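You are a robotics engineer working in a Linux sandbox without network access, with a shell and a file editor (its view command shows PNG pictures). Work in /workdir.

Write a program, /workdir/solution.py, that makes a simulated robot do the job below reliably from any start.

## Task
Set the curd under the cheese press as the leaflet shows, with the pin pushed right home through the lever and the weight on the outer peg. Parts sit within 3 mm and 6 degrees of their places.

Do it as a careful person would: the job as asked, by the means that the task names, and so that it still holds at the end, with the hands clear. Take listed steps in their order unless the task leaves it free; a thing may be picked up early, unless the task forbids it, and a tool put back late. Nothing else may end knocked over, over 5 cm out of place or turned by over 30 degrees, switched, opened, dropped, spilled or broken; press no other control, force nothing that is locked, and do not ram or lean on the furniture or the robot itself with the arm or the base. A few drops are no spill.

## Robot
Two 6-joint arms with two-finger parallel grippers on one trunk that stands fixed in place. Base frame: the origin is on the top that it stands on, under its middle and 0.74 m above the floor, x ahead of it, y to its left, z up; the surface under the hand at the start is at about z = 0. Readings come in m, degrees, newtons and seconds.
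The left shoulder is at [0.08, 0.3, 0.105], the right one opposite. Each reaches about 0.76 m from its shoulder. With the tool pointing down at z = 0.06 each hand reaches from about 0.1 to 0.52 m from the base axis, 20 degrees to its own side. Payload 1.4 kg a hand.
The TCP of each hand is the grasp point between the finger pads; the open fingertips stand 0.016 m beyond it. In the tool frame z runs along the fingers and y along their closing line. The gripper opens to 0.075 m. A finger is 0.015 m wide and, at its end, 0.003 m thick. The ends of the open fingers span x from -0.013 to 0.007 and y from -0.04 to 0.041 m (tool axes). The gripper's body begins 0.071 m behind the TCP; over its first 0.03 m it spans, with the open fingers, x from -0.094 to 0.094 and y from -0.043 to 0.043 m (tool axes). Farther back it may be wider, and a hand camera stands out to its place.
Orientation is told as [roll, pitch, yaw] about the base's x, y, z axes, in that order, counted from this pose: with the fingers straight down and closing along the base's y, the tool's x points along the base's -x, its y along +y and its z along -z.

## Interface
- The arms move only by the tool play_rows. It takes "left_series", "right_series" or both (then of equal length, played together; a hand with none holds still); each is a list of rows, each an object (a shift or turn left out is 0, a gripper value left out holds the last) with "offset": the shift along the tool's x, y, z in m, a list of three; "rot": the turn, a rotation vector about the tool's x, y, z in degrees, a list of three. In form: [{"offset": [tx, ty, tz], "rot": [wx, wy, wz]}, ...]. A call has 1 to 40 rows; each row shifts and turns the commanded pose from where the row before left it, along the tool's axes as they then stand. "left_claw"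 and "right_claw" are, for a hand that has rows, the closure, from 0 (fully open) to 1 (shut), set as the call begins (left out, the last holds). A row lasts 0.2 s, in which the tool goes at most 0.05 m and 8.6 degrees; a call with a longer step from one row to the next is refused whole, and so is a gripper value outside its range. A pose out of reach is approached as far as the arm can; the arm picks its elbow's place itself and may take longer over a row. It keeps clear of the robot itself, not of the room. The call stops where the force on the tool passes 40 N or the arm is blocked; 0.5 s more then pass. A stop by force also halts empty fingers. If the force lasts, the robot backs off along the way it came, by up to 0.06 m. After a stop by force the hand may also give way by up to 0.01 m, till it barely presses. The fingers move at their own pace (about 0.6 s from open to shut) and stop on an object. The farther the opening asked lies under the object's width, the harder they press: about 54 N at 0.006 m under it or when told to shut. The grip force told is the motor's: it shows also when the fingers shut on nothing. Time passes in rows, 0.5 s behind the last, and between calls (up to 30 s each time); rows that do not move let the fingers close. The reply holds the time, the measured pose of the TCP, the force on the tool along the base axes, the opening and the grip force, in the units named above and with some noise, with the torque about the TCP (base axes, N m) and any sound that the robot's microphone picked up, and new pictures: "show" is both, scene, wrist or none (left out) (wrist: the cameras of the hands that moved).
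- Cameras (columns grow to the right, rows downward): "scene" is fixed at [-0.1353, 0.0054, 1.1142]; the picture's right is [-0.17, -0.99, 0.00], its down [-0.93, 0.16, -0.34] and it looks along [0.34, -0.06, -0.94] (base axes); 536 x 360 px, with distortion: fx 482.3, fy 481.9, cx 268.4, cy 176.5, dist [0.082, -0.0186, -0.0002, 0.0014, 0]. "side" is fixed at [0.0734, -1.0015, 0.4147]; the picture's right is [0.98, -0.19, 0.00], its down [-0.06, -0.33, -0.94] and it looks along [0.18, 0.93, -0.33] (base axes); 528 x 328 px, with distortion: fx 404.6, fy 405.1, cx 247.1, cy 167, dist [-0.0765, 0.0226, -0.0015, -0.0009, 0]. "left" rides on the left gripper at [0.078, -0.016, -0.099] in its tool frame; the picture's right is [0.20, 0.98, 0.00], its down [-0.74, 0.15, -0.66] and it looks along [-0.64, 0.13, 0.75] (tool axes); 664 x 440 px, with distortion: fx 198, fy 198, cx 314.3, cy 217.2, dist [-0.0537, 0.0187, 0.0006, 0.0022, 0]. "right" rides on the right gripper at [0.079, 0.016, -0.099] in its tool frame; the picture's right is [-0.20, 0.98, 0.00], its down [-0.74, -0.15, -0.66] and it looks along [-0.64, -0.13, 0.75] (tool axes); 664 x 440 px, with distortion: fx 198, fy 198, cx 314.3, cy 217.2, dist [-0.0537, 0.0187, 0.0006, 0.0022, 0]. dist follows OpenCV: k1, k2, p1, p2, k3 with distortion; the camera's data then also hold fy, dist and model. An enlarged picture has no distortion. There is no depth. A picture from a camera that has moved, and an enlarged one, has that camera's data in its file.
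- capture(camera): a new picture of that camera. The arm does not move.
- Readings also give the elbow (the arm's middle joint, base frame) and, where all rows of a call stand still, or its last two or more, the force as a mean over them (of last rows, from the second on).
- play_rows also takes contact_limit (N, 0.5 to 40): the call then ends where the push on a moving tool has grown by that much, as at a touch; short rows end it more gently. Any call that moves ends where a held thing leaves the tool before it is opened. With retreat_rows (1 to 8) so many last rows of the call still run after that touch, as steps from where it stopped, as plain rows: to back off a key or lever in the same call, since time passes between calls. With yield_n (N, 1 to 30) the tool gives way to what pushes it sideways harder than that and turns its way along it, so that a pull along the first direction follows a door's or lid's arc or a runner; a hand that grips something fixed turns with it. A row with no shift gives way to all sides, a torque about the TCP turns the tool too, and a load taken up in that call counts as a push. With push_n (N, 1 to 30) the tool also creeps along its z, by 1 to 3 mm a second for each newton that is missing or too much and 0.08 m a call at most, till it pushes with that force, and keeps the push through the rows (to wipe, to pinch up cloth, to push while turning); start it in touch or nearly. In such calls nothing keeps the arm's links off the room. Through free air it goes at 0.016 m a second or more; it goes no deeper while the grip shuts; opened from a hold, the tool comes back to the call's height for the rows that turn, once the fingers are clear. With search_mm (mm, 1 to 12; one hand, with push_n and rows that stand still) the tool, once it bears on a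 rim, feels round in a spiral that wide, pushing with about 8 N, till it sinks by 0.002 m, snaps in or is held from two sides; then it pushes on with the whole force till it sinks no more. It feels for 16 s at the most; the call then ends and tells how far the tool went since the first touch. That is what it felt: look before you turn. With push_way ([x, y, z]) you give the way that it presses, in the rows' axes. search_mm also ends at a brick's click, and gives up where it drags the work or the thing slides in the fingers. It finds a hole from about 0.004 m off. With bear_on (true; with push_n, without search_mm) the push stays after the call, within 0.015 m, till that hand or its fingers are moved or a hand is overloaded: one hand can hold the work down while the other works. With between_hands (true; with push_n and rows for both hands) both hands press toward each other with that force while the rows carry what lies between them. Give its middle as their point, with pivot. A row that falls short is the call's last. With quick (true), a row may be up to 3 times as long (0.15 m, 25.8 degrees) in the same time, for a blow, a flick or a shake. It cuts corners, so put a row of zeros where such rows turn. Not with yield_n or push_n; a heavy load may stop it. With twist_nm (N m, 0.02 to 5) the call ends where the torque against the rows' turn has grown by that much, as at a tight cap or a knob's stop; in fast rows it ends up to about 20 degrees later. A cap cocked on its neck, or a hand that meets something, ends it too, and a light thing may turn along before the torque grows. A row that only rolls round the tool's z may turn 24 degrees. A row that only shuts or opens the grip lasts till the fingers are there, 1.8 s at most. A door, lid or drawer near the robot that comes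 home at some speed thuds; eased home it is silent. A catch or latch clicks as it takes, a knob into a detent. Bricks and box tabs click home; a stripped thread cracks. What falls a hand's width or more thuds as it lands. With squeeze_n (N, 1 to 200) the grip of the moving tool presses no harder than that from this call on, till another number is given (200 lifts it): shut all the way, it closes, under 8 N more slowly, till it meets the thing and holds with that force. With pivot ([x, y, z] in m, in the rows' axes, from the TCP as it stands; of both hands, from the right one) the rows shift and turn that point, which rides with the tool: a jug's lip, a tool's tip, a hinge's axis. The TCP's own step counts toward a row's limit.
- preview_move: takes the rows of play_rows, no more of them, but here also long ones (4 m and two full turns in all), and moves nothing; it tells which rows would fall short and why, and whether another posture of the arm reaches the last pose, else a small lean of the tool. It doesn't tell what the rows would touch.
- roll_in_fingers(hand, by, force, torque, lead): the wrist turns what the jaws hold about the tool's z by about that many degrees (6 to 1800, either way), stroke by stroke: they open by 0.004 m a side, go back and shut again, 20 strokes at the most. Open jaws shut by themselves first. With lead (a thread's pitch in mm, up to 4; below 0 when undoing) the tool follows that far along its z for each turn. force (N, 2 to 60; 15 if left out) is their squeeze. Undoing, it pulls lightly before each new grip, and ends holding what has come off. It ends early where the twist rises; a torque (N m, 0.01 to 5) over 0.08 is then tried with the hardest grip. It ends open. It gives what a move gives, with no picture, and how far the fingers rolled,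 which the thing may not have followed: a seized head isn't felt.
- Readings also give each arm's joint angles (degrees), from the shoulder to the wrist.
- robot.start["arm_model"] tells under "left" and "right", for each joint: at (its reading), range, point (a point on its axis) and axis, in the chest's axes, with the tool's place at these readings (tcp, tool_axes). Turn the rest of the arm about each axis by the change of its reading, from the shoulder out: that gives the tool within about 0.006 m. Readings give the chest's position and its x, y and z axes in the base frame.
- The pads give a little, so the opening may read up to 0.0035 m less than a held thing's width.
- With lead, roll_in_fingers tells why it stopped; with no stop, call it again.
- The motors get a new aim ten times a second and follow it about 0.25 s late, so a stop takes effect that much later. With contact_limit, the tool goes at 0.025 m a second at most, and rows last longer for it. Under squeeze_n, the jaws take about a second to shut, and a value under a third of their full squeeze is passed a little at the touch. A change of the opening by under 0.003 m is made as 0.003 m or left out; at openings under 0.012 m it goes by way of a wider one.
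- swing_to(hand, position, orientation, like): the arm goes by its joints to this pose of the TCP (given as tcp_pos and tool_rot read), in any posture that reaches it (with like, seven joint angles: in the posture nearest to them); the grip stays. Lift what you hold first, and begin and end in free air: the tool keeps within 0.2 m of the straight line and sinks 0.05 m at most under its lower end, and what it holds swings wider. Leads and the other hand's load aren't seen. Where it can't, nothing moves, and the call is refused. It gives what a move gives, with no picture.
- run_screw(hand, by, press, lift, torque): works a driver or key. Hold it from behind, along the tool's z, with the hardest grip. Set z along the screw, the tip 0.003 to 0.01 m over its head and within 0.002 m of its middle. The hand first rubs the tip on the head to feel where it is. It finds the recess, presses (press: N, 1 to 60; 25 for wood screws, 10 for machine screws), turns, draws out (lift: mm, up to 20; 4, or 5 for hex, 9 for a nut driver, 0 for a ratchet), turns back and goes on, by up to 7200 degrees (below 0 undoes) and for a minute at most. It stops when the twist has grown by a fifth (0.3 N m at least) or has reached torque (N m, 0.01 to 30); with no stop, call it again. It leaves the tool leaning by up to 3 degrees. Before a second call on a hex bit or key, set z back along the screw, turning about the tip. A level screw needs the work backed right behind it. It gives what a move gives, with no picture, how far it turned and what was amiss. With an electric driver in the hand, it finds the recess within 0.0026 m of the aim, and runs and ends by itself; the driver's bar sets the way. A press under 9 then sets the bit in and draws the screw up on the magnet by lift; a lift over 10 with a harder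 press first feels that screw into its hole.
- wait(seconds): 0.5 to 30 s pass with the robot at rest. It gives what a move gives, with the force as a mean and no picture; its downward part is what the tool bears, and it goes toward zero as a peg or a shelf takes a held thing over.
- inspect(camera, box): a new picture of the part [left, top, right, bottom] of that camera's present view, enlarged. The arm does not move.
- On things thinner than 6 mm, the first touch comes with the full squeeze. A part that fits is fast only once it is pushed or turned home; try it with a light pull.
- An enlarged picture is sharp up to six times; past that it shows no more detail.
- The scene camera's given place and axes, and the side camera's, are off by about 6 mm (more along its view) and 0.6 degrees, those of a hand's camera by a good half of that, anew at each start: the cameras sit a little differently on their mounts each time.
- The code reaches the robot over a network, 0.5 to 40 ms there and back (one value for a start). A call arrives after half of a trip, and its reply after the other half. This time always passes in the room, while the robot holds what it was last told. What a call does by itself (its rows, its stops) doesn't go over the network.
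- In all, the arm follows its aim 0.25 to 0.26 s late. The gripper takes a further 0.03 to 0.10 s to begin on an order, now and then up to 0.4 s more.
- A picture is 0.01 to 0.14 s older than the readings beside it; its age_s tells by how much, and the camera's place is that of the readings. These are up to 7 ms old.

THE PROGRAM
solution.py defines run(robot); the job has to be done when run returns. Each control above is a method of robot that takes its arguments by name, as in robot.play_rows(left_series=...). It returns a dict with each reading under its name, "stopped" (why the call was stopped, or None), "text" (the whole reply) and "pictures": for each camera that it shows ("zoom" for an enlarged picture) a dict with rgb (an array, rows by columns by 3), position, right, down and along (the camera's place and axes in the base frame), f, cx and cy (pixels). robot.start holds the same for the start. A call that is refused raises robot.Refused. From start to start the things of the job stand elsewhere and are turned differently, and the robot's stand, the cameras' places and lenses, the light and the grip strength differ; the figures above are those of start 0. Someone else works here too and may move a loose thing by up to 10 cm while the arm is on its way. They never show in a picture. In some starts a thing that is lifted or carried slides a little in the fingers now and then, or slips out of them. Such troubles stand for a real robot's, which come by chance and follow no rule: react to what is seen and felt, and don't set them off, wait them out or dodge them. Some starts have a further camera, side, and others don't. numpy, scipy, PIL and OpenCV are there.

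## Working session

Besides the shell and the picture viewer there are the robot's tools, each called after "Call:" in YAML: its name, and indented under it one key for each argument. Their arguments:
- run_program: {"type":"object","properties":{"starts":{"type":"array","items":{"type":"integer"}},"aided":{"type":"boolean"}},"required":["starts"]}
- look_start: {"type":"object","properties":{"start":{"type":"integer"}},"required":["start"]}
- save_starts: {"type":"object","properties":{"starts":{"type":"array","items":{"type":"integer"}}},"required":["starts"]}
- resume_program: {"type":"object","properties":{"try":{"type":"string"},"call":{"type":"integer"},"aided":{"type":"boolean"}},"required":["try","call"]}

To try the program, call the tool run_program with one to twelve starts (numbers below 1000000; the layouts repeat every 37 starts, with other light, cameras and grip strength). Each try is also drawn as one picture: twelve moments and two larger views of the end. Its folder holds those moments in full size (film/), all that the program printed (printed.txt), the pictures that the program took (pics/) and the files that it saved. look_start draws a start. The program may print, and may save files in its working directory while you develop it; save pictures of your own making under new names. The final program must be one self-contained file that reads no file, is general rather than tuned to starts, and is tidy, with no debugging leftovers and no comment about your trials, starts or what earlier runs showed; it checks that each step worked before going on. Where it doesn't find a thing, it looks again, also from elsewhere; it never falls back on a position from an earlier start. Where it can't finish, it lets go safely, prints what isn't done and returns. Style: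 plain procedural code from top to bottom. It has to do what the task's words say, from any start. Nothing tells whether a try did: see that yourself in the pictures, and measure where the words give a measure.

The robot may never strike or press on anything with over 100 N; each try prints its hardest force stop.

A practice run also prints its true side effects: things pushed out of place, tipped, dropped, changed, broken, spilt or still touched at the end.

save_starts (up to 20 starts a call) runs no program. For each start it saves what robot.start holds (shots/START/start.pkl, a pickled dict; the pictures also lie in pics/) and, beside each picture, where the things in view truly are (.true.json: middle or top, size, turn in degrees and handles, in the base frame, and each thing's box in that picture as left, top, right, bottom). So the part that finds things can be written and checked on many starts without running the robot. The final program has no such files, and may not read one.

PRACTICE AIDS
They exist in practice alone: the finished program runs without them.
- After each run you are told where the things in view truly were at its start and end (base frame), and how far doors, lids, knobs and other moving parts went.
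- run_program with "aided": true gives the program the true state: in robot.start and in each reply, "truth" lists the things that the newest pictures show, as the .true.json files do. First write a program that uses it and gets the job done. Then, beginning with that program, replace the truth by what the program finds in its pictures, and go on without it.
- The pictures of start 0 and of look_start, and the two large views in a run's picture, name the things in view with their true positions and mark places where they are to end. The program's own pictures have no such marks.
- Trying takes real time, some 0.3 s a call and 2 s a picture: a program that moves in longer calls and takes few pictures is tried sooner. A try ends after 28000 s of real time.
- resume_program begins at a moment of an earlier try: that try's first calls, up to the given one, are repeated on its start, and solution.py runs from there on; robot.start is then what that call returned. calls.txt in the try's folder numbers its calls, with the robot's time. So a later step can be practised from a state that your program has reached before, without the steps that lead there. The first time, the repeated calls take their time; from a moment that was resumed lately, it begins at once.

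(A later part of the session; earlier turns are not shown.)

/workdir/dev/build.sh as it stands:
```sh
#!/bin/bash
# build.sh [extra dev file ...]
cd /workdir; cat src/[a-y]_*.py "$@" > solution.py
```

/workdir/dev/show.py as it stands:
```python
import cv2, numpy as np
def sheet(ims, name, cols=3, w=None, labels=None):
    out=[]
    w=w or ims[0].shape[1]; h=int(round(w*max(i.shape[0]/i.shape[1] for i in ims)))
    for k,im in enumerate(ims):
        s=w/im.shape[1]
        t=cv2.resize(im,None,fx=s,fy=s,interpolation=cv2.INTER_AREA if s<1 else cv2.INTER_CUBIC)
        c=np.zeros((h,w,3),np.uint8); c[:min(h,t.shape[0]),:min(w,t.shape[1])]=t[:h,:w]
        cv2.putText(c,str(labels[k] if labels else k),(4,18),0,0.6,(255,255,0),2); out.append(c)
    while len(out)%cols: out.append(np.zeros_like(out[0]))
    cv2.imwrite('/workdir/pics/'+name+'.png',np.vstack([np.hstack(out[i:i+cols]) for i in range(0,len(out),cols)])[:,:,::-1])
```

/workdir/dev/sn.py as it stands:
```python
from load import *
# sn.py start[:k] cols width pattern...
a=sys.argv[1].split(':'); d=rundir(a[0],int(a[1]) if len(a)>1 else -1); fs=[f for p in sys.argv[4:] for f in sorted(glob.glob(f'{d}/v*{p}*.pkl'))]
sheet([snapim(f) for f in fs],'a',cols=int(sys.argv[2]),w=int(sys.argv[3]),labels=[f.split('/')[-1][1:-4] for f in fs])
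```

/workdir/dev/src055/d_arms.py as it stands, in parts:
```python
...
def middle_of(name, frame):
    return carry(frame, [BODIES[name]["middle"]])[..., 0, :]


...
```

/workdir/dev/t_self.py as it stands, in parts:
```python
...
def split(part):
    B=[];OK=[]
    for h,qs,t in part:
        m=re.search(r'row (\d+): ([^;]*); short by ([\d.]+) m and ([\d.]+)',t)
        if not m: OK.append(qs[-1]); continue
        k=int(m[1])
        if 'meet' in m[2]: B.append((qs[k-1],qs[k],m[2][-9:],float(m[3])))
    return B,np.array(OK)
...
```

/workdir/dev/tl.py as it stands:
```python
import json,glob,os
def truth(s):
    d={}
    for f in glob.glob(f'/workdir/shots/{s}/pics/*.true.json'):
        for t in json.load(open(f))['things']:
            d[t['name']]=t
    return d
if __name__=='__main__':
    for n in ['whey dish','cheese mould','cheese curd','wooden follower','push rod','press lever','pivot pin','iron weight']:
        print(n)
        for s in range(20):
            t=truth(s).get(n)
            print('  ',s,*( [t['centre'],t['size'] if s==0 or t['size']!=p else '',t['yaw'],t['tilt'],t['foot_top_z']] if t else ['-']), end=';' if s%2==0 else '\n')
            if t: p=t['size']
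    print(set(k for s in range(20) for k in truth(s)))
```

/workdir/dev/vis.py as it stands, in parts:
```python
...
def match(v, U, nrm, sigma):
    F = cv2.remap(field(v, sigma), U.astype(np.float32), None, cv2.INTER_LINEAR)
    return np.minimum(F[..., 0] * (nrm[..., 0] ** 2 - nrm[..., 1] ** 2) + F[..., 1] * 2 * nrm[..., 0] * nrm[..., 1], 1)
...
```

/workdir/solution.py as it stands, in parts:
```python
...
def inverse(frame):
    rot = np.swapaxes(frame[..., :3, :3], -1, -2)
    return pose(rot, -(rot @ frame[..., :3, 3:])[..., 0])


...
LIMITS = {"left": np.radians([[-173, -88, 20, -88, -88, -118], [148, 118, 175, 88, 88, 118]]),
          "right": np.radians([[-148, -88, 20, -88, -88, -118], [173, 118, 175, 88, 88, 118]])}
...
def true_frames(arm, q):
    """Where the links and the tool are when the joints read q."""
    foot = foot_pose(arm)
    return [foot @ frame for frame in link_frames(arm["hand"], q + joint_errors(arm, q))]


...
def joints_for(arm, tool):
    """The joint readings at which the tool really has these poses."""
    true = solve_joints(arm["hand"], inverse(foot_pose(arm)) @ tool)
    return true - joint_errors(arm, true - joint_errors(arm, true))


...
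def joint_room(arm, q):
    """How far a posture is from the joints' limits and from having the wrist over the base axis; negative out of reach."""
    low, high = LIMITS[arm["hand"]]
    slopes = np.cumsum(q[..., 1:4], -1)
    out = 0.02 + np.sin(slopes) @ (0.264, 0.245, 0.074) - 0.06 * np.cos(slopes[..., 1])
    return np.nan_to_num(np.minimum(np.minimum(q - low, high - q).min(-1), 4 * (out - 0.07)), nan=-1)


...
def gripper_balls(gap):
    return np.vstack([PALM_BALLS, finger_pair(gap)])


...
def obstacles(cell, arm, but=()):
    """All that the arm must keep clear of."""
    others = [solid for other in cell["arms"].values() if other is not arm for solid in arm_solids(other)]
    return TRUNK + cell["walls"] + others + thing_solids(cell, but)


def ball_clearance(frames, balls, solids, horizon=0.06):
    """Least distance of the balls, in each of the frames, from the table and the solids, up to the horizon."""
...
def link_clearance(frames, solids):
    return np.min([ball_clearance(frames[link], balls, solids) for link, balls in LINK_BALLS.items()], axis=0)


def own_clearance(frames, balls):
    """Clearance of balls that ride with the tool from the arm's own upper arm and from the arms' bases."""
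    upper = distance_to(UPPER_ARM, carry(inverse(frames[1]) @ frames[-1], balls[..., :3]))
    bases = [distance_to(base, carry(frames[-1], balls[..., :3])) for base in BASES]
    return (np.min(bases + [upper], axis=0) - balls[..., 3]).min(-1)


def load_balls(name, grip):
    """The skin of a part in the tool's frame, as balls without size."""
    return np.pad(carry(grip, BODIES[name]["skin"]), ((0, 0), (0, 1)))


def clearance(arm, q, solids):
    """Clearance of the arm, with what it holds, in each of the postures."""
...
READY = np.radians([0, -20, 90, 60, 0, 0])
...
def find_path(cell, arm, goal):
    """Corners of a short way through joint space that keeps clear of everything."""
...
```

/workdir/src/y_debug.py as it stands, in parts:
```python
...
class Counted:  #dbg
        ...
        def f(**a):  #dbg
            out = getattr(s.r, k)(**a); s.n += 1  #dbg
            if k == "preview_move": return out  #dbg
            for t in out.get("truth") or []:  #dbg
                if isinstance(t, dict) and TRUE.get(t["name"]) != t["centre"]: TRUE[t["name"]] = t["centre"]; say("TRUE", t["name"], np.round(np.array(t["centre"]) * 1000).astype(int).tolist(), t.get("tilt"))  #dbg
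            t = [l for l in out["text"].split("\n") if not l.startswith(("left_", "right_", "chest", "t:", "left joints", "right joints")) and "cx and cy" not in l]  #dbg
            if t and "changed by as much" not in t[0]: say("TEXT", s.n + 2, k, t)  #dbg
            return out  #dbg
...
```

```bash
cd /workdir/dev; cat load.py; cat go.sh; cat > t_231.py <<'E'
import sys; sys.path.insert(0,'/workdir')
import pickle, numpy as np
from solution import *
import solution as S
S.say=lambda *a: print(*a)
cell=pickle.load(open('/workdir/runs/061_start231/cp096_mould.pkl','rb'))
v=pickle.load(open('/workdir/runs/061_start231/v031_grip_mould.pkl','rb'))
arm=cell['arms']['left']
arm.update(held='mould',load=0.1,gap=v['gap'],width=v['width'],grip=inverse(v['tool'])@v['things']['mould'])
cell['things'].pop('mould')
arm['q']=joints_for(arm,v['tool'])
print(np.degrees(arm['q']),np.degrees(LIMITS['left']), np.degrees(joint_room(arm,arm['q'])))
print(np.degrees(cell['arms']['right']['q']))
goal=np.radians([-68,3,117,58,-19,93.])
solids=obstacles(cell,arm)
ends=np.array([arm['q'],goal,READY,np.radians([26,-5,131,58,20,-83.])])
print(clearance(arm,ends,solids), np.degrees(joint_room(arm,ends)))
fr=true_frames(arm,ends); balls=np.vstack([gripper_balls(arm['gap']),load_balls('mould',arm['grip'])])
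print(link_clearance(fr,solids),own_clearance(fr,balls),ball_clearance(fr[-1],balls,solids))
for g in ends[1:]:
    try: print(np.degrees(find_path(cell,arm,g)).round())
    except Trouble as t: print(t)
E
export OMP_NUM_THREADS=1 OPENBLAS_NUM_THREADS=1; python t_231.py; tail -30 ../runs/061_start231/log.txt | cut -c1-150
```

```text
import glob, pickle, sys, time
for _f in sorted(glob.glob('/workdir/src/[a-y]_*.py')): exec(compile(open(_f).read(), _f, 'exec'))
say=print
from show import sheet
from tl import truth
np.set_printoptions(precision=2,suppress=True,linewidth=170)
def draw(v, shape, frame, others=[], scale=1, img=None, col=(0,255,0)):
    im = cv2.resize(v['rgb'], None, fx=scale, fy=scale, interpolation=cv2.INTER_CUBIC) if img is None else img
    _, u, n, w = outline(v, shape, frame, others)
    for a, b, s in zip(u, n, w):
        p = (a + 0.5) * scale - 0.5; t = np.array([b[1], -b[0]]) * 1.5
        cv2.line(im, tuple(np.round((p - t) * 8).astype(int)), tuple(np.round((p + t) * 8).astype(int)), col if s==1 else (0, 200, 255), 1, cv2.LINE_AA, 3)
    return im
def mask(v, solids, img=None):
    H,W=v['rgb'].shape[:2]; u=grid(np.arange(H),np.arange(W))[:,::-1]; r=rays_through(v,u); e=v['at'][:3,3]
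    d=np.array([ray_depth(s,e,r) for s in solids]); m=np.where(np.isfinite(d.min(0)),d.argmin(0)+1,0).reshape(H,W)
    im=(v['rgb'] if img is None else img).copy(); b=(m!=np.roll(m,1,0))|(m!=np.roll(m,1,1)); im[b]=(0,255,0); return im
def start(s): return pickle.load(open(f'/workdir/shots/{s}/start.pkl','rb'))
def snapv(f):
    d=pickle.load(open(f,'rb'))
    v=make_view(dict(rgb=d['rgb'],f=d['f'],cx=d['centre'][0],cy=d['centre'][1]),d['at'],d['hiders'])
    if 'ref' in d:
        t=d['tone']; g=t[0]-(t[1]-t[2])/3; v=toned(v,d['ref']-np.array([g+t[1],g,g-t[2]]))
    return d,v
def rundir(s,k=-1): return sorted(glob.glob(f'/workdir/runs/*_start{s}'))[k]
def snapim(f,scale=1):
    d,v=snapv(f); img=cv2.resize(v['rgb'],None,fx=scale,fy=scale,interpolation=cv2.INTER_CUBIC)
    for n,T in d['things'].items():
        if T is not None and n==d.get('name',n): draw(v,BODIES[n],T,thing_solids(d,[n]),scale=scale,img=img)
    return img
#!/bin/bash
# go.sh [resume pattern]
cd /workdir; dev/build.sh; echo "RESUME='$1'" >> solution.py; python -c "import ast;ast.parse(open('solution.py').read())"; python -m pyflakes solution.py 2>/dev/null
[ 26.6035459  -18.17109252 133.05677589  79.21489579  15.66612144 -51.25184009] [[-173.  -88.   20.  -88.  -88. -118.]
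 [ 148.  118.  175.   88.   88.  118.]] 8.785104214689278
[ -0.4 -65.6  53.5  68.7  -0.3   0.2]
[ 0.01622891 -0.00084535  0.06       -0.0010391 ] [ 8.78510421 25.         28.         30.        ]
[0.06 0.06 0.06 0.06] [0.03019406 0.12925857 0.14544333 0.1025071 ] [ 0.01622891 -0.00084535  0.06       -0.0010391 ]
the left arm has no free way
the left arm has no free way
[[ 26. -16. 127.  81.  17. -59.]
 [ 26.  -5. 131.  58.  20. -83.]]
plan left 2.52 17 [-12.  -4. 130.  54. -19.  89.] vetoes 0
TROUBLE the left arm has no free way 
plan left 2.51 87 [ 20.   2. 124.  56.  21. -89.] vetoes 0
TROUBLE the left arm has no free way 
plan left 2.51 22 [ 11.   6. 120.  58.  20. -83.] vetoes 0
TROUBLE the left arm has no free way 
plan left 2.49 67 [ -7.   5. 121.  58. -19.  78.] vetoes 0
TROUBLE the left arm has no free way 
plan left 2.48 52 [ 24.   7. 119.  57.  20. -85.] vetoes 0
TROUBLE the left arm has no free way 
plan left 2.45 32 [ -9.   3. 123.  53. -19.  92.] vetoes 0
TROUBLE the left arm has no free way 
plan left 2.46 102 [ 18.   6. 119.  55.  21. -92.] vetoes 0
TROUBLE the left arm has no free way 
plan left 2.46 12 [ 18.   0. 126.  60.  20. -75.] vetoes 0
TROUBLE the left arm has no free way 
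plan left 2.48 32 [ 32.   1. 126.  54.  21. -93.] vetoes 0
TROUBLE the left arm has no free way 
plan left 2.43 192 [ 33.   7. 119.  55.  21. -92.] vetoes 0
TROUBLE the left arm has no free way 
plan left 2.42 32 [  7.  13. 112.  58.  21. -87.] vetoes 0
TROUBLE the left arm has no free way 
plan left 2.42 72 [ 13.  11. 114.  60.  20. -81.] vetoes 0
TROUBLE the left arm has no free way 
TRUE cheese mould [182, 273, 35] 0
feel [  3.9   9.3 -52.8   3.1  -1.1  -0.8] [ 0.1  1.3 -1.4]
TRUE cheese mould [182, 274, 36] 1
feel [  3.9   8.9 -52.7   3.2  -1.   -0.9] [-0.2  0.  -3.3]
TRUE cheese mould [182, 275, 35] 0
END ['dish']
```

```bash
cd /workdir/dev; cat >> t_231.py <<'E'
print({k:np.round(f[:3,3]*1000).tolist() for k,f in cell['things'].items()}, len(cell['walls']))
for s in solids:
    c=ball_clearance(fr[-1][:1],balls,[s])
    if c[0]<0.03: print(c, {k:(np.round(x,3).tolist() if not isinstance(x,str) else x) for k,x in s.items()})
q=np.linspace(arm['q'],READY,15)
fr=true_frames(arm,q)
print(np.round(link_clearance(fr,solids)*1000),np.round(own_clearance(fr,balls)*1000),np.round(ball_clearance(fr[-1],balls,solids)*1000), np.degrees(joint_room(arm,q)).round(),sep='\n')
E
export OMP_NUM_THREADS=1 OPENBLAS_NUM_THREADS=1; python t_231.py | tail -8; grep -n "COLUMNS\|^TRUNK\|^BASES\|^UPPER_ARM" ../src/a_core.py ../src/b_shapes.py; grep -n "survey\|^calibrate" ../runs/061_start231/log.txt | cut -c1-400 | head -3
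```

```text
the left arm has no free way
[[ 26. -16. 127.  81.  17. -59.]
 [ 26.  -5. 131.  58.  20. -83.]]
{'press': [251.0, 66.0, 0.0], 'leaflet': [506.0, 76.0, 1.0], 'cheeses': [603.0, -391.0, 0.0], 'curd': [105.0, 80.0, -0.0], 'lever': [429.0, 47.0, 25.0], 'follower': [30.0, -167.0, -0.0], 'pin': [341.0, -92.0, 10.0], 'slate': [226.0, 396.0, 1.0], 'weight': [321.0, -293.0, -0.0], 'pin rest': [301.0, -175.0, -1.0], 'rod rest': [206.0, -266.0, -0.0], 'lever rest': [405.0, -179.0, 0.0], 'rod': [174.0, 282.0, 43.0], 'dish': [252.0, 66.0, 20.0]} 3
[0.01622891] {'at': [[-0.798, -0.426, 0.426, 0.177], [-0.376, 0.905, 0.2, 0.284], [-0.471, 0.0, -0.882, 0.037], [0.0, 0.0, 0.0, 1.0]], 'radii': [0.006, 0.0], 'half': [0.006, 0.006, 0.007], 'size': 0.009, 'colour': 'grey'}
[0.01654365] {'at': [[-0.798, -0.426, 0.426, 0.185], [-0.376, 0.905, 0.2, 0.288], [-0.471, 0.0, -0.882, 0.02], [0.0, 0.0, 0.0, 1.0]], 'radii': [0.009, 0.0], 'half': [0.009, 0.009, 0.012], 'size': 0.015, 'colour': 'grey'}
[0.02230241] {'at': [[-0.798, -0.426, 0.426, 0.191], [-0.376, 0.905, 0.2, 0.291], [-0.471, 0.0, -0.882, 0.008], [0.0, 0.0, 0.0, 1.0]], 'radii': [0.012, 0.0], 'half': [0.012, 0.012, 0.003], 'size': 0.012, 'colour': 'grey'}
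[0.02670548] {'at': [[-0.798, -0.426, 0.426, 0.193], [-0.376, 0.905, 0.2, 0.291], [-0.471, 0.0, -0.882, 0.005], [0.0, 0.0, 0.0, 1.0]], 'radii': [0.011, 0.0], 'half': [0.011, 0.011, 0.0], 'size': 0.011, 'colour': 'grey'}
../src/b_shapes.py:242:TRUNK = MAST + FEET["solids"]
../src/b_shapes.py:243:COLUMNS = {hand: tube(44, 0, 0, 140, at=shift(SHOULDER[hand] * (1, 1, 0))) for hand in HANDS}
../src/b_shapes.py:245:BASES = [solid for hand in HANDS
../src/b_shapes.py:248:UPPER_ARM = tube(36, 0, -30, 300)
25:survey {'leaflet': 0.78, 'cheeses': 0.75, 'dish': 0.9, 'curd': 0.88, 'lever': 0.73, 'follower': 0.87, 'pin': 0.63, 'slate': 0.94, 'weight': 0.95, 'mould': 0.71, 'pin rest': 0.71, 'rod rest': 0.81, 'lever rest': 0.85, 'rod': 0.45}
26:[v001_survey]
31:calibrate right [ 48. -10.  85.  67.  -5.   9.] [ 2.6 20.5 14.3  2.1 -2.2  0.9] 0.65Traceback (most recent call last):
  File "/workdir/dev/t_231.py", line 26, in <module>
    if c[0]<0.03: print(c, {k:(np.round(x,3).tolist() if not isinstance(x,str) else x) for k,x in s.items()})
                               ~~~~~~~~^^^^^
    return _wrapfunc(a, 'round', decimals=decimals, out=out)
    return _wrapit(obj, method, *args, **kwds)
    result = getattr(arr, method)(*args, **kwds)
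TypeError: unsupported operand type(s) for *: 'NoneType' and 'float'
```

View /workdir/runs/061_start231/film/06_140s.png

```text
The path /workdir/runs/061_start231/film/06_140s.png does not exist. Please provide a valid path.
```

```bash
cd /workdir; cat src/g_survey.py; sed -n '/^def search_leaning/,$p' src/f_search.py; grep -n "^def " src/f_search.py; sed -n 17,26p runs/061_start231/log.txt | cut -c1-300
```

```text
# ---------------------------------------------------------------- the scene camera

SEARCH_ORDER = ("leaflet", "cheeses", "dish", "curd", "lever", "follower", "pin", "slate", "weight", "mould",
                "pin rest", "rod rest", "lever rest", "rod")
# The room that the arms may use, about the press.
WALLS = [block((450, -900, 0), (650, 900, 900)), block((-700, 680, 0), (650, 900, 900)), block((-700, -950, 0), (650, -750, 900))]


def robot_solids(cell):
    return TRUNK + [solid for arm in cell["arms"].values() for solid in arm_solids(arm)]


def table_places(step, middle=0.0, half=1.0):
    """Places all over the table, or over a stretch of it round about some y."""
    places = grid(*[np.arange(low, high, step) for low, high in TABLE.T])
    return places[abs(places[:, 1] - middle) < half]


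def work_places(cell, step):
    return table_places(step, cell["things"]["press"][1, 3], 0.66)


def scene_tiles(cell):
    """Enlarged pictures from the scene camera that cover the table."""
    robot, picture = cell["robot"], cell["robot"].start["pictures"]["scene"]
    view = make_view(picture, cell["scene"], [])
    pixel = pixels(view, np.pad(table_places(0.02), ((0, 0), (0, 1))))
    pixel = pixel[in_picture(view, pixel)]
    size = np.array(picture["rgb"].shape[1::-1])
    tile = size * 1.1 * MM / pixel_sizes(view, 0.3 * X)
    low, high = pixel.min(0), pixel.max(0)
    counts = np.ceil((high - low) / tile / 0.95).astype(int)
    tiles = []
    for corner in grid(*[np.linspace(low[k], high[k] - tile[k], counts[k]) for k in (0, 1)]):
        if ((pixel > corner) & (pixel < corner + tile)).all(1).sum() > 3:
            box = np.r_[corner - 4, corner + tile + 4].clip(0, np.tile(size, 2)).round().astype(int).tolist()
            tiles.append(robot.inspect(camera="scene", box=box)["pictures"]["zoom"])
    return tiles


def table_view(cell, tiles):
    view = plan_view(tiles, cell["scene"], robot_solids(cell))
    return toned(view, table_colour(view, thing_solids(cell)))


def levelled(frame):
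    """The pose set upright on the table."""
    return shift(frame[:3, 3] * (1, 1, 0)) @ turn(2, np.arctan2(frame[1, 0], frame[0, 0]))


def tidy_pose(name, frame):
    """A turned part's pose with its y axis level, and quite upright if it nearly is."""
    if name == "lever" or name not in ODD_LIES:
        return frame
    axis, middle = frame[:3, 2], BODIES[name]["middle"]
    if abs(axis[2]) > np.cos(3 * DEG):
        axis = Z * np.sign(axis[2])
    rot = turn(2, np.arctan2(axis[1], axis[0])) @ turn(1, np.arccos(axis[2]))
    return shift(middle_of(name, frame)) @ rot @ shift(-middle)


def find_press(cell, view):
    """Find the press, and correct the scene camera so that the press stands level and the arms' feet are where they belong."""
    worth, press = search(view, "press", USUAL_LIES["press"], table_places(0.008, half=0.65), [], 0.008)
    if worth < 0.25:
        raise Trouble("the press is not to be seen")
    prior = press, spread((0.01, 0.01, 0.015), np.array([0.7, 0.7, 3]) * DEG)
    press = fit_pose(BODIES["press"], press, view, [], prior, (4, 3, 2, 2, 1, 1))[0]
    mend = levelled(press) @ inverse(press)
    level = dict(view, at=mend @ view["at"], hiders=MAST + [solid for arm in cell["arms"].values() for solid in arm_solids(arm)])
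    nudges = grid(span(0.045, 0.002), span(0.045, 0.002), [0], [0], [0], span(1.2 * DEG, 0.3 * DEG))
    feet = twist(nudges[(scan(level, FEET, np.eye(4), twist(nudges), [], 2 * MM) - 150 * nudges[:, 5] ** 2).argmax()])
    feet, _, share = fit_pose(FEET, feet, level, [], (feet, spread((0.01, 0.01, 1e-5), (1e-5, 1e-5, 0.3 * DEG))), (3, 2, 1))
    say("feet", np.round(untwist(feet) * UNITS, 1), round(share, 2))  #dbg
    if share > 0.4:
        mend = inverse(feet) @ mend
    cell["scene"] = mend @ cell["scene"]
    cell["things"]["press"] = levelled(mend @ press)
    cell["walls"] = placed(WALLS, shift(cell["things"]["press"][:3, 3]))


def credible(cell, name):
    """The merit that a find needs, which rises with each place where the thing was sought in vain."""
    return min(FOUND + 0.06 * len(cell["empty"].get(name, [])), SURE)


def narrowed(view, name, tone, frame):
    """The view, marked with where a thing can be that an earlier one showed in this pose: there, or where something has changed."""
    mask = 255 - cv2.inRange(cv2.GaussianBlur(view["tone"] - tone, (0, 0), 1.5), (-0.13,) * 3, (0.13,) * 3)
    cv2.fillConvexPoly(mask, cv2.convexHull(pixels(view, carry(frame, BODIES[name]["skin"])).astype(np.int32)), 255)
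    return dict(view, possible=cv2.dilate(mask, np.ones((15, 15))))


def find_things(cell, view, names):
    """Find these things anew; doubtful finds yield to sure ones. One that does not show is taken to be hidden where it was."""
    before, doubtful = {name: cell["things"].pop(name) for name in names if name in cell["things"]}, {}
    for name in names:
        places = work_places(cell, PLACE_STEP)
        for empty in cell["empty"].get(name, []):
            places = places[np.linalg.norm(places - empty[:2], axis=1) > 0.02]
        sought = narrowed(view, name, *cell["last seen"][name]) if name in cell["last seen"] else view
        worth, frame = search_any_way(sought, name, places, thing_solids(cell))
        if worth > BEYOND_DOUBT:
            cell["last seen"][name] = view["tone"], frame
        cell.setdefault("worth", {})[name] = worth  #dbg
        lever = cell["things"].get("lever")
        if name == "lever rest" and worth < SURE and lever is not None and abs(lever[2, 3] - 25 * MM) < 4 * MM:
            cell["things"][name] = levelled(lever @ shift(0.11 * X))  # it is hidden under the lever that it bears
        elif worth > credible(cell, name):
            (cell["things"] if worth > SURE else doubtful)[name] = tidy_pose(name, frame)
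    for name, frame in doubtful.items():
        if not overlaps(name, frame, thing_solids(cell)):
            cell["things"][name] = frame
    for name, frame in before.items():
        cell["things"].setdefault(name, frame)


def survey(cell):
    """Lean both arms back, and find all that is not yet in the press."""
    for arm in cell["arms"].values():
        park(cell, arm)
    tiles = scene_tiles(cell)
    if "press" not in cell["things"]:
        find_press(cell, table_view(cell, tiles))
    view = table_view(cell, tiles)
    find_things(cell, view, [name for name in SEARCH_ORDER if name not in cell["fitted"]])
    say("survey", {k: round(float(v), 2) for k, v in cell["worth"].items()})  #dbg
    snap("survey", view, cell["things"])  #dbg


12:def lying(name, rot=np.eye(4), lift=0.0, spins=(0,)):
44:def table_colour(view, others):
53:def toned(view, reference):
60:def colour_mask(view, colour):
66:def colour_match(view, shape, frame, others):
81:def scan(view, shape, seed, frames, others, blur):
95:def spun(shape, seed, places, step, half_turn):
103:def depths_over(solids, places, height, way, inset=0.0):
112:def relief(solids):
119:def height_at(ground, places):
123:def perches(name, lie, places, ground):
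138:def backdrop(view, points, others):
145:def candidates(view, name, lies, places, others, step, ground):
173:def merit(view, name, frame, others, share):
182:def overlaps(name, frame, others):
190:def search(view, name, lies, places, others, step=PLACE_STEP, ground=None):
207:def search_any_way(view, name, places, others):
224:def refit(view, name, frame, others):
TRUE ripening cheese [600, -315, 34] 0
TRUE ripening cheese [600, -390, 34] 0
TRUE ripening cheese [600, -465, 34] 0
TRUE ripening cheese [600, -315, 34] 0
TRUE ripening cheese [600, -390, 34] 0
TRUE ripening cheese [600, -465, 34] 0
feet [ 1.   2.5 -0.   0.   0.  -0. ] 0.69
  leaning rod 0.45 0.45
survey {'leaflet': 0.78, 'cheeses': 0.75, 'dish': 0.9, 'curd': 0.88, 'lever': 0.73, 'follower': 0.87, 'pin': 0.63, 'slate': 0.94, 'weight': 0.95, 'mould': 0.71, 'pin rest': 0.71, 'rod rest': 0.81, 'lever rest': 0.85, 'rod': 0.45}
[v001_survey]
```

```bash
cd /workdir/dev; export OMP_NUM_THREADS=1 OPENBLAS_NUM_THREADS=1; python sn.py 231 1 1400 001_
```

```text
(no output)
```

View /workdir/pics/a.png

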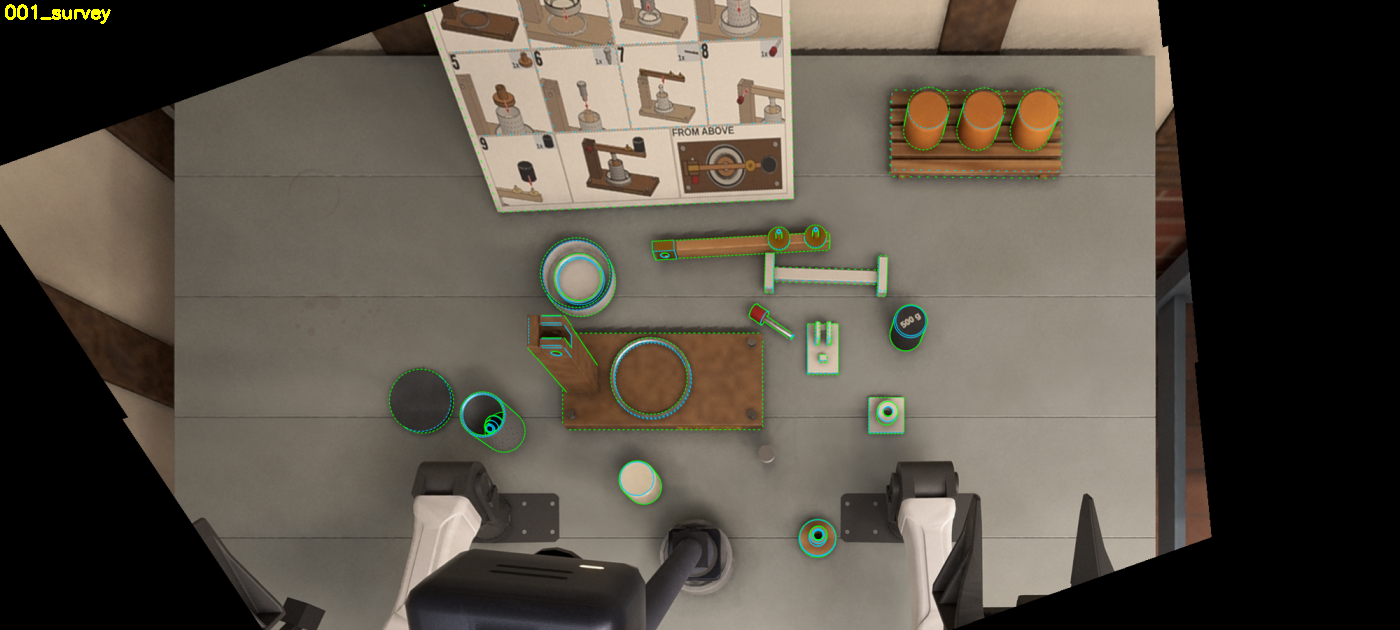

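```bash
cd /workdir; sed -n '1,242p' src/f_search.py; ls dev | tr '\n' ' '; ls shots | tr '\n' ' '
```

```text
# ---------------------------------------------------------------- finding things in a view

# Ranges of brightness, red over green and green over blue, as logarithms relative to the bare table.
COLOURS = {"wood": ((-1.6, 0.14, 0.14), (0.6, 0.42, 0.5)), "brass": ((-1.5, 0.05, 0.45), (0.8, 0.5, 1.8)),
           "orange": ((-1, 0.35, 0.42), (0.4, 0.6, 0.8)), "red": ((-1.5, 0.5, -0.25), (0.4, 2, 0.3)),
           "cream": ((0, -0.1, 0.03), (1.4, 0.1, 0.16)), "white": ((0.15, -0.14, -0.14), (1.4, 0.08, 0.08)),
           "grey": ((-2.5, -0.1, -0.12), (1.2, 0.12, 0.1)), "black": ((-3, -0.12, -0.14), (-0.25, 0.12, 0.08))}
TABLE, PLACE_STEP = np.array([(-0.02, -0.95), (0.7, 0.95)]), 0.0035
ANY_WAY, FACING = np.arange(0, 360, 20) * DEG, np.arange(-110, -69, 20) * DEG


def lying(name, rot=np.eye(4), lift=0.0, spins=(0,)):
    """Poses of a thing, turned so and resting at that height, with its first solid over the origin."""
    key = (rot @ BODIES[name]["solids"][0]["at"])[:3, 3]
    rest = shift((-key[0], -key[1], lift - carry(rot, BODIES[name]["skin"])[:, 2].min())) @ rot
    return [turn(2, spin) @ rest for spin in spins]


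USUAL_LIES = {name: lying(name) for name in ("dish", "mould", "follower", "rod", "weight", "slate")}
USUAL_LIES.update({name: lying(name, spins=FACING) for name in ("press", "leaflet", "cheeses")})
USUAL_LIES.update({name: lying(name, spins=ANY_WAY) for name in ("lever rest", "pin rest")})
USUAL_LIES["rod rest"] = lying("rod rest", spins=ANY_WAY[:5])
USUAL_LIES["curd"] = lying("curd") + lying("curd", lift=7 * MM) + lying("curd", turn(1, 13 * DEG), spins=ANY_WAY[::3])
USUAL_LIES["pin"] = lying("pin", turn(1, 90 * DEG), spins=ANY_WAY)
USUAL_LIES["lever"] = lying("lever", lift=14 * MM, spins=ANY_WAY)
ODD_LIES = {
    "dish": lying("dish", turn(1, 11 * DEG), spins=ANY_WAY[::2]),
    "mould": lying("mould", turn(1, 90 * DEG), spins=ANY_WAY[:9]),
    "curd": lying("curd", turn(1, 90 * DEG), spins=ANY_WAY[:9]),
    "follower": lying("follower", DOWN) + sum([lying("follower", turn(1, tilt * DEG), spins=ANY_WAY) for tilt in (20, 90, 120)], []),
    "rod": lying("rod", DOWN) + lying("rod", lift=6 * MM) + lying("rod", turn(1, 83 * DEG), spins=ANY_WAY),
    "lever": sum([lying("lever", turn(*how), spins=ANY_WAY)
                  for how in ((0, 0), (0, 70 * DEG), (0, -70 * DEG), (0, 90 * DEG), (0, -90 * DEG), (1, 5 * DEG), (1, -5 * DEG))], []),
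    "pin": lying("pin") + lying("pin", turn(1, 98 * DEG), spins=ANY_WAY) + lying("pin", turn(1, 90 * DEG), 13 * MM, ANY_WAY),
    "weight": lying("weight", DOWN) + lying("weight", turn(1, 90 * DEG), spins=ANY_WAY),
}
LEANING_LIES = {name: sum([lying(name, turn(1, tilt * DEG), spins=ANY_WAY if tilt % 180 else [0]) for tilt in range(0, most + 1, 10)], [])
                for name, most in dict(dish=50, mould=90, curd=90, follower=180, rod=180, pin=150, weight=180).items()}
LEANING_LIES["lever"] = sum([lying("lever", turn(1, pitch) @ turn(0, roll), spins=ANY_WAY)
                             for pitch, roll in grid(span(8, 4), span(70, 35)) * DEG], [])
FOUND, SURE, BEYOND_DOUBT = 0.38, 0.55, 0.62


def table_colour(view, others):
    height, width = view["rgb"].shape[:2]
    pixel = grid(np.linspace(5, width - 5, 30), np.linspace(5, height - 5, 20))
    eye, rays = view["at"][:3, 3], rays_through(view, pixel)
    points = eye - rays * eye[2] / np.minimum(rays[:, 2:], -1e-3)
    bare = in_picture(view, pixel) & (abs(points[:, :2] - (0.3, 0)) < (0.4, 0.65)).all(1) & in_sight(eye, points, others + view["hiders"])
    return np.median(sample(view["log"], pixel[bare] if bare.sum() > 10 else pixel), axis=0)


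def toned(view, reference):
    """The view with its colours told relative to the bare table's."""
    tone = cv2.GaussianBlur(view["log"], (0, 0), 1.2)
    tone -= reference
    return dict(view, tone=cv2.transform(tone, np.array([[1 / 3, 1 / 3, 1 / 3], [1, -1, 0], [0, 1, -1]])))


def colour_mask(view, colour):
    if colour not in view["cache"]:
        view["cache"][colour] = cv2.inRange(view["tone"], *COLOURS[colour])
    return view["cache"][colour] & view.get("possible", 255)


def colour_match(view, shape, frame, others):
    """The share of a shape's visible surface that has its colours, and the share of the shape that is in view."""
    eye, skin, others = view["at"][:3, 3], carry(frame, shape["skin"]), others + view["hiders"]
    corners = pixels(view, skin)
    shown = in_picture(view, corners) & in_sight(eye, skin + 2 * MM * unit(eye - skin), others)
    pixel = grid(*np.linspace(corners.min(0).clip(0), np.minimum(corners.max(0), view["rgb"].shape[1::-1]), 36).T)
    rays = rays_through(view, pixel)
    depths = np.array([ray_depth(solid, eye, rays, 0.5 * MM) for solid in placed(shape["solids"], frame)])
    hit = np.isfinite(depths.min(0)) & in_picture(view, pixel)
    hit[hit] = in_sight(eye, eye + rays[hit] * (depths.min(0)[hit, None] - 2 * MM), others)
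    right = np.concatenate([sample(colour_mask(view, solid["colour"]), pixel[hit & (depths.argmin(0) == k)])
                            for k, solid in enumerate(shape["solids"]) if solid["colour"]])
    return right.sum() / 255 / max(len(right), 1), shown.mean()


def scan(view, shape, seed, frames, others, blur):
    """How well the shape's edges match the view at each of the poses near the seed."""
    points, _, normal, weight = outline(view, shape, seed, others)
    if len(points) < 8:
        return np.zeros(len(frames))
    few = np.linspace(0, len(points) - 1, min(len(points), 70)).round().astype(int)
    sizes, local, total = pixel_sizes(view, points[few]), carry(inverse(seed), points), np.zeros(len(frames))
    for size in np.unique(sizes):
        band = few[sizes == size]
        for batch in batches(len(frames), 1000):
            total[batch] += edge_match(view, pixels(view, carry(frames[batch], local[band])), normal[band], blur / size) @ weight[band]
    return total / max(weight[few].sum(), 20)


def spun(shape, seed, places, step, half_turn):
    """The seed pose with its first solid moved to each of the places, and spun a little about it."""
    key = (seed @ shape["solids"][0]["at"])[:3, 3]
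    reach = np.linalg.norm((carry(seed, shape["skin"]) - key)[:, :2], axis=1).max()
    spins = turn(2, span(half_turn, 1.5 * step / reach)) @ shift(-key) @ seed
    return (shift(places)[:, None] @ spins).reshape(-1, 4, 4)


def depths_over(solids, places, height, way, inset=0.0):
    """How far it is to the nearest solid, straight up or down from this height over each place."""
    starts, depths = np.pad(places, ((0, 0), (0, 1)), constant_values=height), np.full(len(places), np.inf)
    for solid in solids:
        near = np.linalg.norm(places - solid["at"][:2, 3], axis=1) < solid["size"] - inset
        depths[near] = np.minimum(depths[near], ray_depth(solid, starts[near], way, inset) - inset)
    return depths


def relief(solids):
    """The height of the things on the table, as an image with a pixel for each step of the search."""
    columns, rows = np.ceil((TABLE[1] - TABLE[0]) / PLACE_STEP).astype(int)
    places = grid(range(rows), range(columns))[:, ::-1] * PLACE_STEP + TABLE[0]
    return (0.12 - depths_over(solids, places, 0.12, -Z, -MM)).clip(0).reshape(rows, columns).astype(np.float32)


def height_at(ground, places):
    return sample(ground, (places - TABLE[0]) / PLACE_STEP)


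def perches(name, lie, places, ground):
    """The places, with heights, at which a part that lies so is borne at both its ends."""
    skin = carry(lie, BODIES[name]["skin"])
    below = grid(*[np.arange(low, high, PLACE_STEP) for low, high in zip(skin.min(0)[:2], skin.max(0)[:2])])
    underside = depths_over(placed(BODIES[name]["solids"], lie), below, 0, Z)
    ahead = (below - middle_of(name, lie)[:2]) @ (lie[:3, 0] if name == "lever" else np.cross(lie[:3, 1], Z))[:2]
    lifts = []
    for half in (ahead > 0, ahead <= 0):
        half &= np.isfinite(underside)
        lifts.append(np.concatenate([(height_at(ground, some[:, None] + below[half]) - underside[half]).max(1)
                                     for some in np.array_split(places, 1 + len(places) // 2000)]))
    lift = np.maximum(*lifts)
    return np.c_[places, lift][(abs(lifts[0] - lifts[1]) < 4 * MM) & (lift < 0.1)]


def backdrop(view, points, others):
    """A discount for points that show against a known thing, whose edges may deceive."""
    eye = view["at"][:3, 3]
    behind = eye + (points - eye) * (eye[2] - MM) / np.maximum(eye[2] - points[:, 2:], 0.02)
    return np.where(in_sight(eye, behind, others + view["hiders"]), 1, 0.7)


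def candidates(view, name, lies, places, others, step, ground):
    """The best-matching poses, spread over the places, where the thing's colour shows."""
    shape, eye = BODIES[name], view["at"][:3, 3]
    key_solid = shape["solids"][0]
    mask = cv2.blur(colour_mask(view, key_solid["colour"]), (9, 9))
    found, free = [], {}
    for lie in lies:
        height = round((lie @ key_solid["at"])[2, 3], 3)
        if height not in free or ground is not None:
            keys = height * Z + (np.pad(places, ((0, 0), (0, 1))) if ground is None else perches(name, lie, places, ground))
            keys = keys[(sample(mask, pixels(view, keys)) > 100) & in_picture(view, pixels(view, keys))]
            keys = keys[in_sight(eye, keys, others + view["hiders"], -2 * MM)]
            free[height] = keys, backdrop(view, keys, others)
        keys, discount = free[height]
        patches = keys // (0.2 * eye[2]) @ (1, 100, 10000)
        for patch in np.unique(patches):
            here = patches == patch
            seed = shift(np.r_[keys[here, :2].mean(0), keys[here, 2].max() - height]) @ lie
            frames = spun(shape, seed, keys[here], step, 9 * DEG * (len(lies) > 1))
            scores = scan(view, shape, seed, frames, others, 0.7 * step).reshape(here.sum(), -1) * discount[here, None]
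            for _ in range(3 if len(lies) == 1 else 1):
                found.append((scores.max(), frames[scores.argmax()].copy()))
                scores[np.linalg.norm(keys[here] - keys[here][scores.max(1).argmax()], axis=1) < 0.015] = -1
    found.sort(key=lambda item: -item[0])
    clear = [frame for score, frame in found[:40 + len(lies) // 4] if score > -1 and not overlaps(name, frame, others)]
    return clear[:16 if len(lies) == 1 else 8 + len(lies) // 8]


def merit(view, name, frame, others, share):
    """How sure it is that the thing lies so, from 0 to 1."""
    shape = BODIES[name]
    colours, shown = colour_match(view, shape, frame, others)
    edges = scan(view, shape, frame, frame[None], others, MM)[0]
    discount = backdrop(view, carry(frame, shape["skin"]), others).mean()
    return (share + max(edges, 0)) / 2 * min(1, 0.2 + 1.3 * colours) * min(1, 0.3 + 0.9 * shown) * discount


def overlaps(name, frame, others):
    """Whether a thing would be partly inside another."""
    skin = carry(frame, BODIES[name]["skin"])
    near = [solid for solid in others if distance_to(solid, frame[:3, 3]) < 2 * BODIES[name]["size"]]
    depth = np.min([distance_to(solid, skin) for solid in near] + [np.ones(len(skin))], axis=0)
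    return depth.min() < -6 * MM or (depth < -0.5 * MM).mean() > 0.15


def search(view, name, lies, places, others, step=PLACE_STEP, ground=None):
    """Search for a thing that lies in one of these ways at one of the places, on the table or the given ground.

    Gives the best find's merit and pose.
    """
    shape, best, leeway = BODIES[name], (0, None), 1 if ground is None else 2.5
    for frame in candidates(view, name, lies, places, others, step, ground):
        key = (frame @ shape["solids"][0]["at"])[:3, 3]
        around = span(2 * step, step / 3)
        frames = spun(shape, frame, key + grid(around, around, [0]), step / 3, 2 * step / shape["size"])
        frame = frames[scan(view, shape, frame, frames, others, step / 4).argmax()]
        prior = frame, spread(np.array([5, 5, 1.5 * leeway]) * MM, np.array([2 * leeway, 2 * leeway, 5]) * DEG)
        frame, _, share = fit_pose(shape, frame, view, others, prior, (2, 1.5, 1) + (1, 1) * (ground is not None))
        best = max(best, (merit(view, name, frame, others, share), frame), key=lambda item: item[0])
    return best


def search_any_way(view, name, places, others):
    """Search for a thing as it usually lies; failing that, as it may lie after a fall, and then on other things or against them."""
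    best = search(view, name, USUAL_LIES[name], places, others)
    if name in ODD_LIES and best[0] < SURE:
        worth, frame = search(view, name, ODD_LIES[name], places, others)
        best = max(best, (0.9 * worth, frame), key=lambda find: find[0])
    if name in ODD_LIES and best[0] < 0.5:
        ground, mask = relief(others), colour_mask(view, BODIES[name]["solids"][0]["colour"])
        uneven = height_at(cv2.dilate(ground, np.ones((1 + 2 * int(BODIES[name]["size"] / PLACE_STEP),) * 2)), places) > 0
        coloured = np.any([sample(mask, pixels(view, np.pad(places, ((0, 0), (0, 1))) + z * Z))
                           for z in np.arange(0.01, 0.12, 0.01)], axis=0)
        worth, frame = search(view, name, LEANING_LIES[name], places[uneven & coloured], others, ground=ground)
        say("  leaning", name, round(best[0], 2), round(0.9 * worth, 2))  #dbg
        best = max(best, (0.9 * worth, frame), key=lambda find: find[0])
    return best


def refit(view, name, frame, others):
    """Fit a thing anew that is about where it was thought to be. Gives its merit, its pose and the share of its edges found."""
    shape, tilts = BODIES[name], span(1, 1) * 4 * MM / BODIES[name]["size"]
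    turns = grid([0], span(6, 2) * DEG, span(4, 2) * DEG) if name == "lever" else grid(tilts, tilts, [0])
    turned = frame @ shift(shape["middle"]) @ twist(np.pad(turns, ((0, 0), (3, 0)))) @ shift(-shape["middle"])
    starts, fits = [frame], []
    for height in span(0.014, 0.007):
        frames = shift(grid(span(0.012, 0.002), span(0.012, 0.002), [height]))[:, None] @ turned
        above = carry(turned, shape["skin"])[..., 2].min(1) + height > -5 * MM
        if above.any():
            scores = scan(view, shape, frame, frames[:, above].reshape(-1, 4, 4), others, 1.5 * MM).reshape(len(frames), -1)
            starts.append(frames[:, above].reshape(-1, 4, 4)[(scores - 0.2 * abs(turns[above]).sum(1)).argmax()])
    for start in starts:
        prior = start, spread_at(start, start @ shift(shape["middle"]), spread((4 * MM, 4 * MM, 3 * MM), 3 * DEG))
        fitted, _, share = fit_pose(shape, start, view, others, prior, (4, 3, 2, 1.5, 1, 0.7))
        fits.append((merit(view, name, fitted, others, share) * (1 if start is frame else 0.95), fitted, share))
    return max(fits, key=lambda fit: fit[0])


ba.py ba1.pkl ba2.py ba3.py build.sh cell.pkl cells.py e1.py e2.py e3.py ed.py err.py err2.py final.sh final1.py go.sh gr.py gr2.py kin.py lg.sh load.py log.txt mk.sh mot.py prelude.py r0.txt r1.txt r2.txt r_all.py r_dish.py r_pin.py refine.py show.py sn.py src033 src034 src036 src039 src043 src051 src055 surv.py t_231.py t_c.py t_c1.py t_c2.py t_chg.py t_chg2.py t_col.py t_curd.py t_curd2.py t_down.py t_end.py t_end2.py t_end3.py t_err3.py t_err4.py t_f9.py t_f9b.py t_feet.py t_g.py t_host.py t_leaf.py t_lean.py t_lev.py t_m2.py t_map.py t_mem.py t_mem2.py t_park.py t_peg.py t_plan.py t_post.py t_r85.py t_rand.py t_rest.py t_rest2.py t_rod.py t_rod2.py t_rod3.py t_roll.py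 t_search.py t_seat.py t_self.py t_self2.py t_self3.py t_self4.py t_self5.py t_self6.py t_self7.py t_self8.py t_side.py t_surv2.py t_surv3.py t_surv4.py t_tol.py t_tol2.py t_tone.py t_view.py t_why.py t_why2.py things.pkl tl.py tp.sh views8.pkl vis.py x1.py x2.py x3.py x4.py x5.py x6.py x_drop.py x_lev.py x_push.py x_stack.py x_swing.py 0 1 10 11 12 13 14 15 16 17 18 19 2 20 21 22 23 24 25 26 27 28 29 3 30 31 4 5 6 7 8 9 
```

```bash
cd /workdir/dev; cat > t_first.py <<'E'
from load import *
import re
N={'whey dish':'dish','cheese mould':'mould','cheese curd':'curd','wooden follower':'follower','push rod':'rod','press lever':'lever','pivot pin':'pin','iron weight':'weight','lever rest':'lever rest','pin rest':'pin rest','rod rest':'rod rest','curd slate':'slate'}
for d in sorted(glob.glob('/workdir/runs/0[56]*_start*')):
    f=d+'/v001_survey.pkl'
    try: L=open(d+'/log.txt').read().split('\n'); v=pickle.load(open(f,'rb'))
    except Exception: continue
    T={}
    for l in L:
        if l.startswith('survey'): W=eval(l[7:]); break
        m=re.match(r'TRUE (.*) (\[.*\])',l)
        if m and m[1] in N: T[N[m[1]]]=np.array(eval(m[2]))
    if not T or 'cp' not in ''.join(glob.glob(d+'/cp*dish*')): continue
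    out=[]
    for n,p in T.items():
        if n not in v['things']: out.append(f'{n} MISSING {W.get(n)} {p}')
        else:
            e=np.linalg.norm(middle_of(n,v['things'][n])[:2]*1000-p[:2])
            if e>(25 if n=='lever' else 12): out.append(f'{n} WRONG {e:.0f} {W.get(n)} {p}')
    print(d[-12:], W.get('rod'), T.get('rod'), out)
E
export OMP_NUM_THREADS=1 OPENBLAS_NUM_THREADS=1; python t_first.py
```

```text
050_start148 0.6 [ 137 -185   22] ['lever rest MISSING 0.21 [ 447 -328    7]']
050_start151 0.68 [133 -80  22] []
050_start154 0.55 [ 498 -229   22] ['slate MISSING 0.35 [377 308   4]', 'lever rest MISSING 0.25 [ 442 -398    7]']
050_start157 0.74 [139 -96  22] []
050_start160 0.77 [ 146 -223   22] ['lever rest WRONG 220 0.48 [ 456 -416    7]']
050_start163 0.72 [182  14  22] []
050_start166 0.66 [ 163 -471   22] []
050_start169 0.53 [ 537 -211   22] ['lever rest MISSING 0.36 [ 395 -250    7]']
050_start172 0.65 [ 187 -472   22] []
050_start175 0.54 [ 204 -217   22] ['lever rest MISSING 0.21 [ 499 -316    7]']
050_start177 0.66 [ 145 -542   22] []
050_start179 0.63 [ 177 -575   22] ['lever rest MISSING 0.29 [ 535 -600    7]']
051_start149 0.67 [172  -3  22] ['lever rest MISSING 0.27 [ 461 -304    7]']
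051_start152 0.52 [ 568 -278   22] ['rod WRONG 490 0.52 [ 568 -278   22]', 'lever rest MISSING 0.3 [ 450 -421    7]']
051_start155 0.63 [ 150 -243   22] ['mould WRONG 413 0.6 [ 147 -109   35]']
051_start158 0.53 [ 464 -233   22] ['lever rest MISSING 0.28 [ 389 -271    7]']
051_start161 0.59 [ 149 -181   22] ['slate MISSING 0.29 [221 371   4]', 'lever rest MISSING 0.25 [ 468 -249    7]']
051_start164 0.61 [ 406 -371   22] []
051_start167 0.53 [ 398 -104   22] ['rod WRONG 295 0.53 [ 398 -104   22]']
051_start170 0.71 [179  59  22] []
051_start173 0.55 [ 339 -210   22] []
051_start174 0.52 [ 264 -349   22] []
051_start176 0.53 [ 172 -111   22] []
051_start178 0.72 [193 -98  22] ['lever rest MISSING 0.26 [ 438 -349    7]']
052_start185 0.57 [ 137 -185   22] ['lever rest MISSING 0.15 [ 447 -328    7]']
052_start186 0.64 [172  -3  22] ['lever rest MISSING 0.32 [ 461 -304    7]']
052_start187 0.53 [ 155 -489   22] ['rod WRONG 647 0.53 [ 155 -489   22]']
052_start188 0.71 [133 -80  22] []
052_start189 0.63 [ 568 -278   22] ['lever rest MISSING 0.29 [ 450 -421    7]']
052_start190 0.61 [ 229 -497   22] ['lever rest MISSING 0.33 [ 448 -446    7]']
052_start191 0.74 [ 498 -229   22] ['lever rest WRONG 224 0.45 [ 442 -398    7]']
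052_start192 0.65 [ 150 -243   22] []
052_start193 0.64 [ 416 -127   22] ['lever rest MISSING 0.22 [ 445 -300    7]']
052_start194 0.65 [139 -96  22] []
052_start195 0.52 [ 464 -233   22] ['lever rest MISSING 0.28 [ 389 -271    7]']
052_start196 0.52 [ 221 -348   22] ['lever rest MISSING 0.19 [ 476 -417    7]']
055_start197 0.93 [ 146 -223   22] ['lever rest WRONG 220 0.51 [ 456 -416    7]']
055_start198 0.55 [ 149 -181   22] ['lever rest MISSING 0.18 [ 468 -249    7]']
055_start199 0.6 [184 -45  22] []
055_start200 0.66 [182  14  22] []
055_start201 0.58 [ 406 -371   22] []
055_start202 0.6 [184  -3  22] ['rod WRONG 73 0.6 [184  -3  22]']
055_start203 0.74 [ 163 -471   22] []
055_start204 0.54 [ 398 -104   22] []
055_start205 0.56 [ 134 -516   22] ['lever rest MISSING 0.13 [ 509 -509    7]']
055_start206 0.52 [ 537 -211   22] []
055_start207 0.78 [179  59  22] []
055_start208 0.76 [164 -59  22] ['lever rest MISSING 0.34 [ 450 -410    7]']
060_start197 0.93 [ 146 -223   22] []
/060_start57 0.62 [ 134 -516   22] []
/060_start58 0.64 [ 537 -211   22] []
/060_start59 0.63 [179  59  22] []
/060_start60 0.74 [164 -59  22] []
/060_start61 0.6 [ 187 -472   22] []
/060_start63 0.83 [ 264 -349   22] []
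/060_start64 0.64 [ 204 -217   22] []
/060_start67 0.64 [193 -98  22] []
/060_start94 0.49 [ 134 -516   22] ['rod WRONG 414 0.49 [ 134 -516   22]']
/060_start95 0.57 [ 537 -211   22] []
/060_start96 0.8 [179  59  22] []
061_start222 0.58 [ 137 -185   22] []
061_start223 0.58 [172  -3  22] []
061_start224 0.76 [ 155 -489   22] ['lever MISSING 0.37 [ 556 -384   26]']
061_start225 0.72 [133 -80  22] []
061_start226 0.52 [ 568 -278   22] ['dish WRONG 12 0.61 [ 434 -104   11]', 'mould WRONG 19 0.61 [384 162  35]', 'curd MISSING 0.2 [303 336  24]', 'follower WRONG 12 0.88 [ 333 -422   18]', 'rod WRONG 12 0.52 [ 568 -278   22]', 'pin WRONG 13 0.73 [ 365 -261   10]', 'weight WRONG 15 0.82 [ 208 -301   23]', 'pin rest WRONG 13 0.6 [ 350 -325   14]', 'slate WRONG 22 0.85 [275 245   4]', 'rod rest WRONG 13 0.72 [ 255 -415   10]', 'lever rest WRONG 12 0.29 [ 450 -421    7]']
061_start227 0.57 [ 229 -497   22] []
061_start228 0.62 [ 498 -229   22] ['slate MISSING 0.33 [377 308   4]', 'lever rest WRONG 20 0.33 [ 442 -398    7]']
061_start229 0.65 [ 150 -243   22] []
061_start230 0.56 [ 416 -127   22] []
061_start231 0.45 [139 -96  22] ['rod WRONG 385 0.45 [139 -96  22]']
061_start232 0.51 [ 464 -233   22] []
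061_start233 0.6 [ 221 -348   22] []
```

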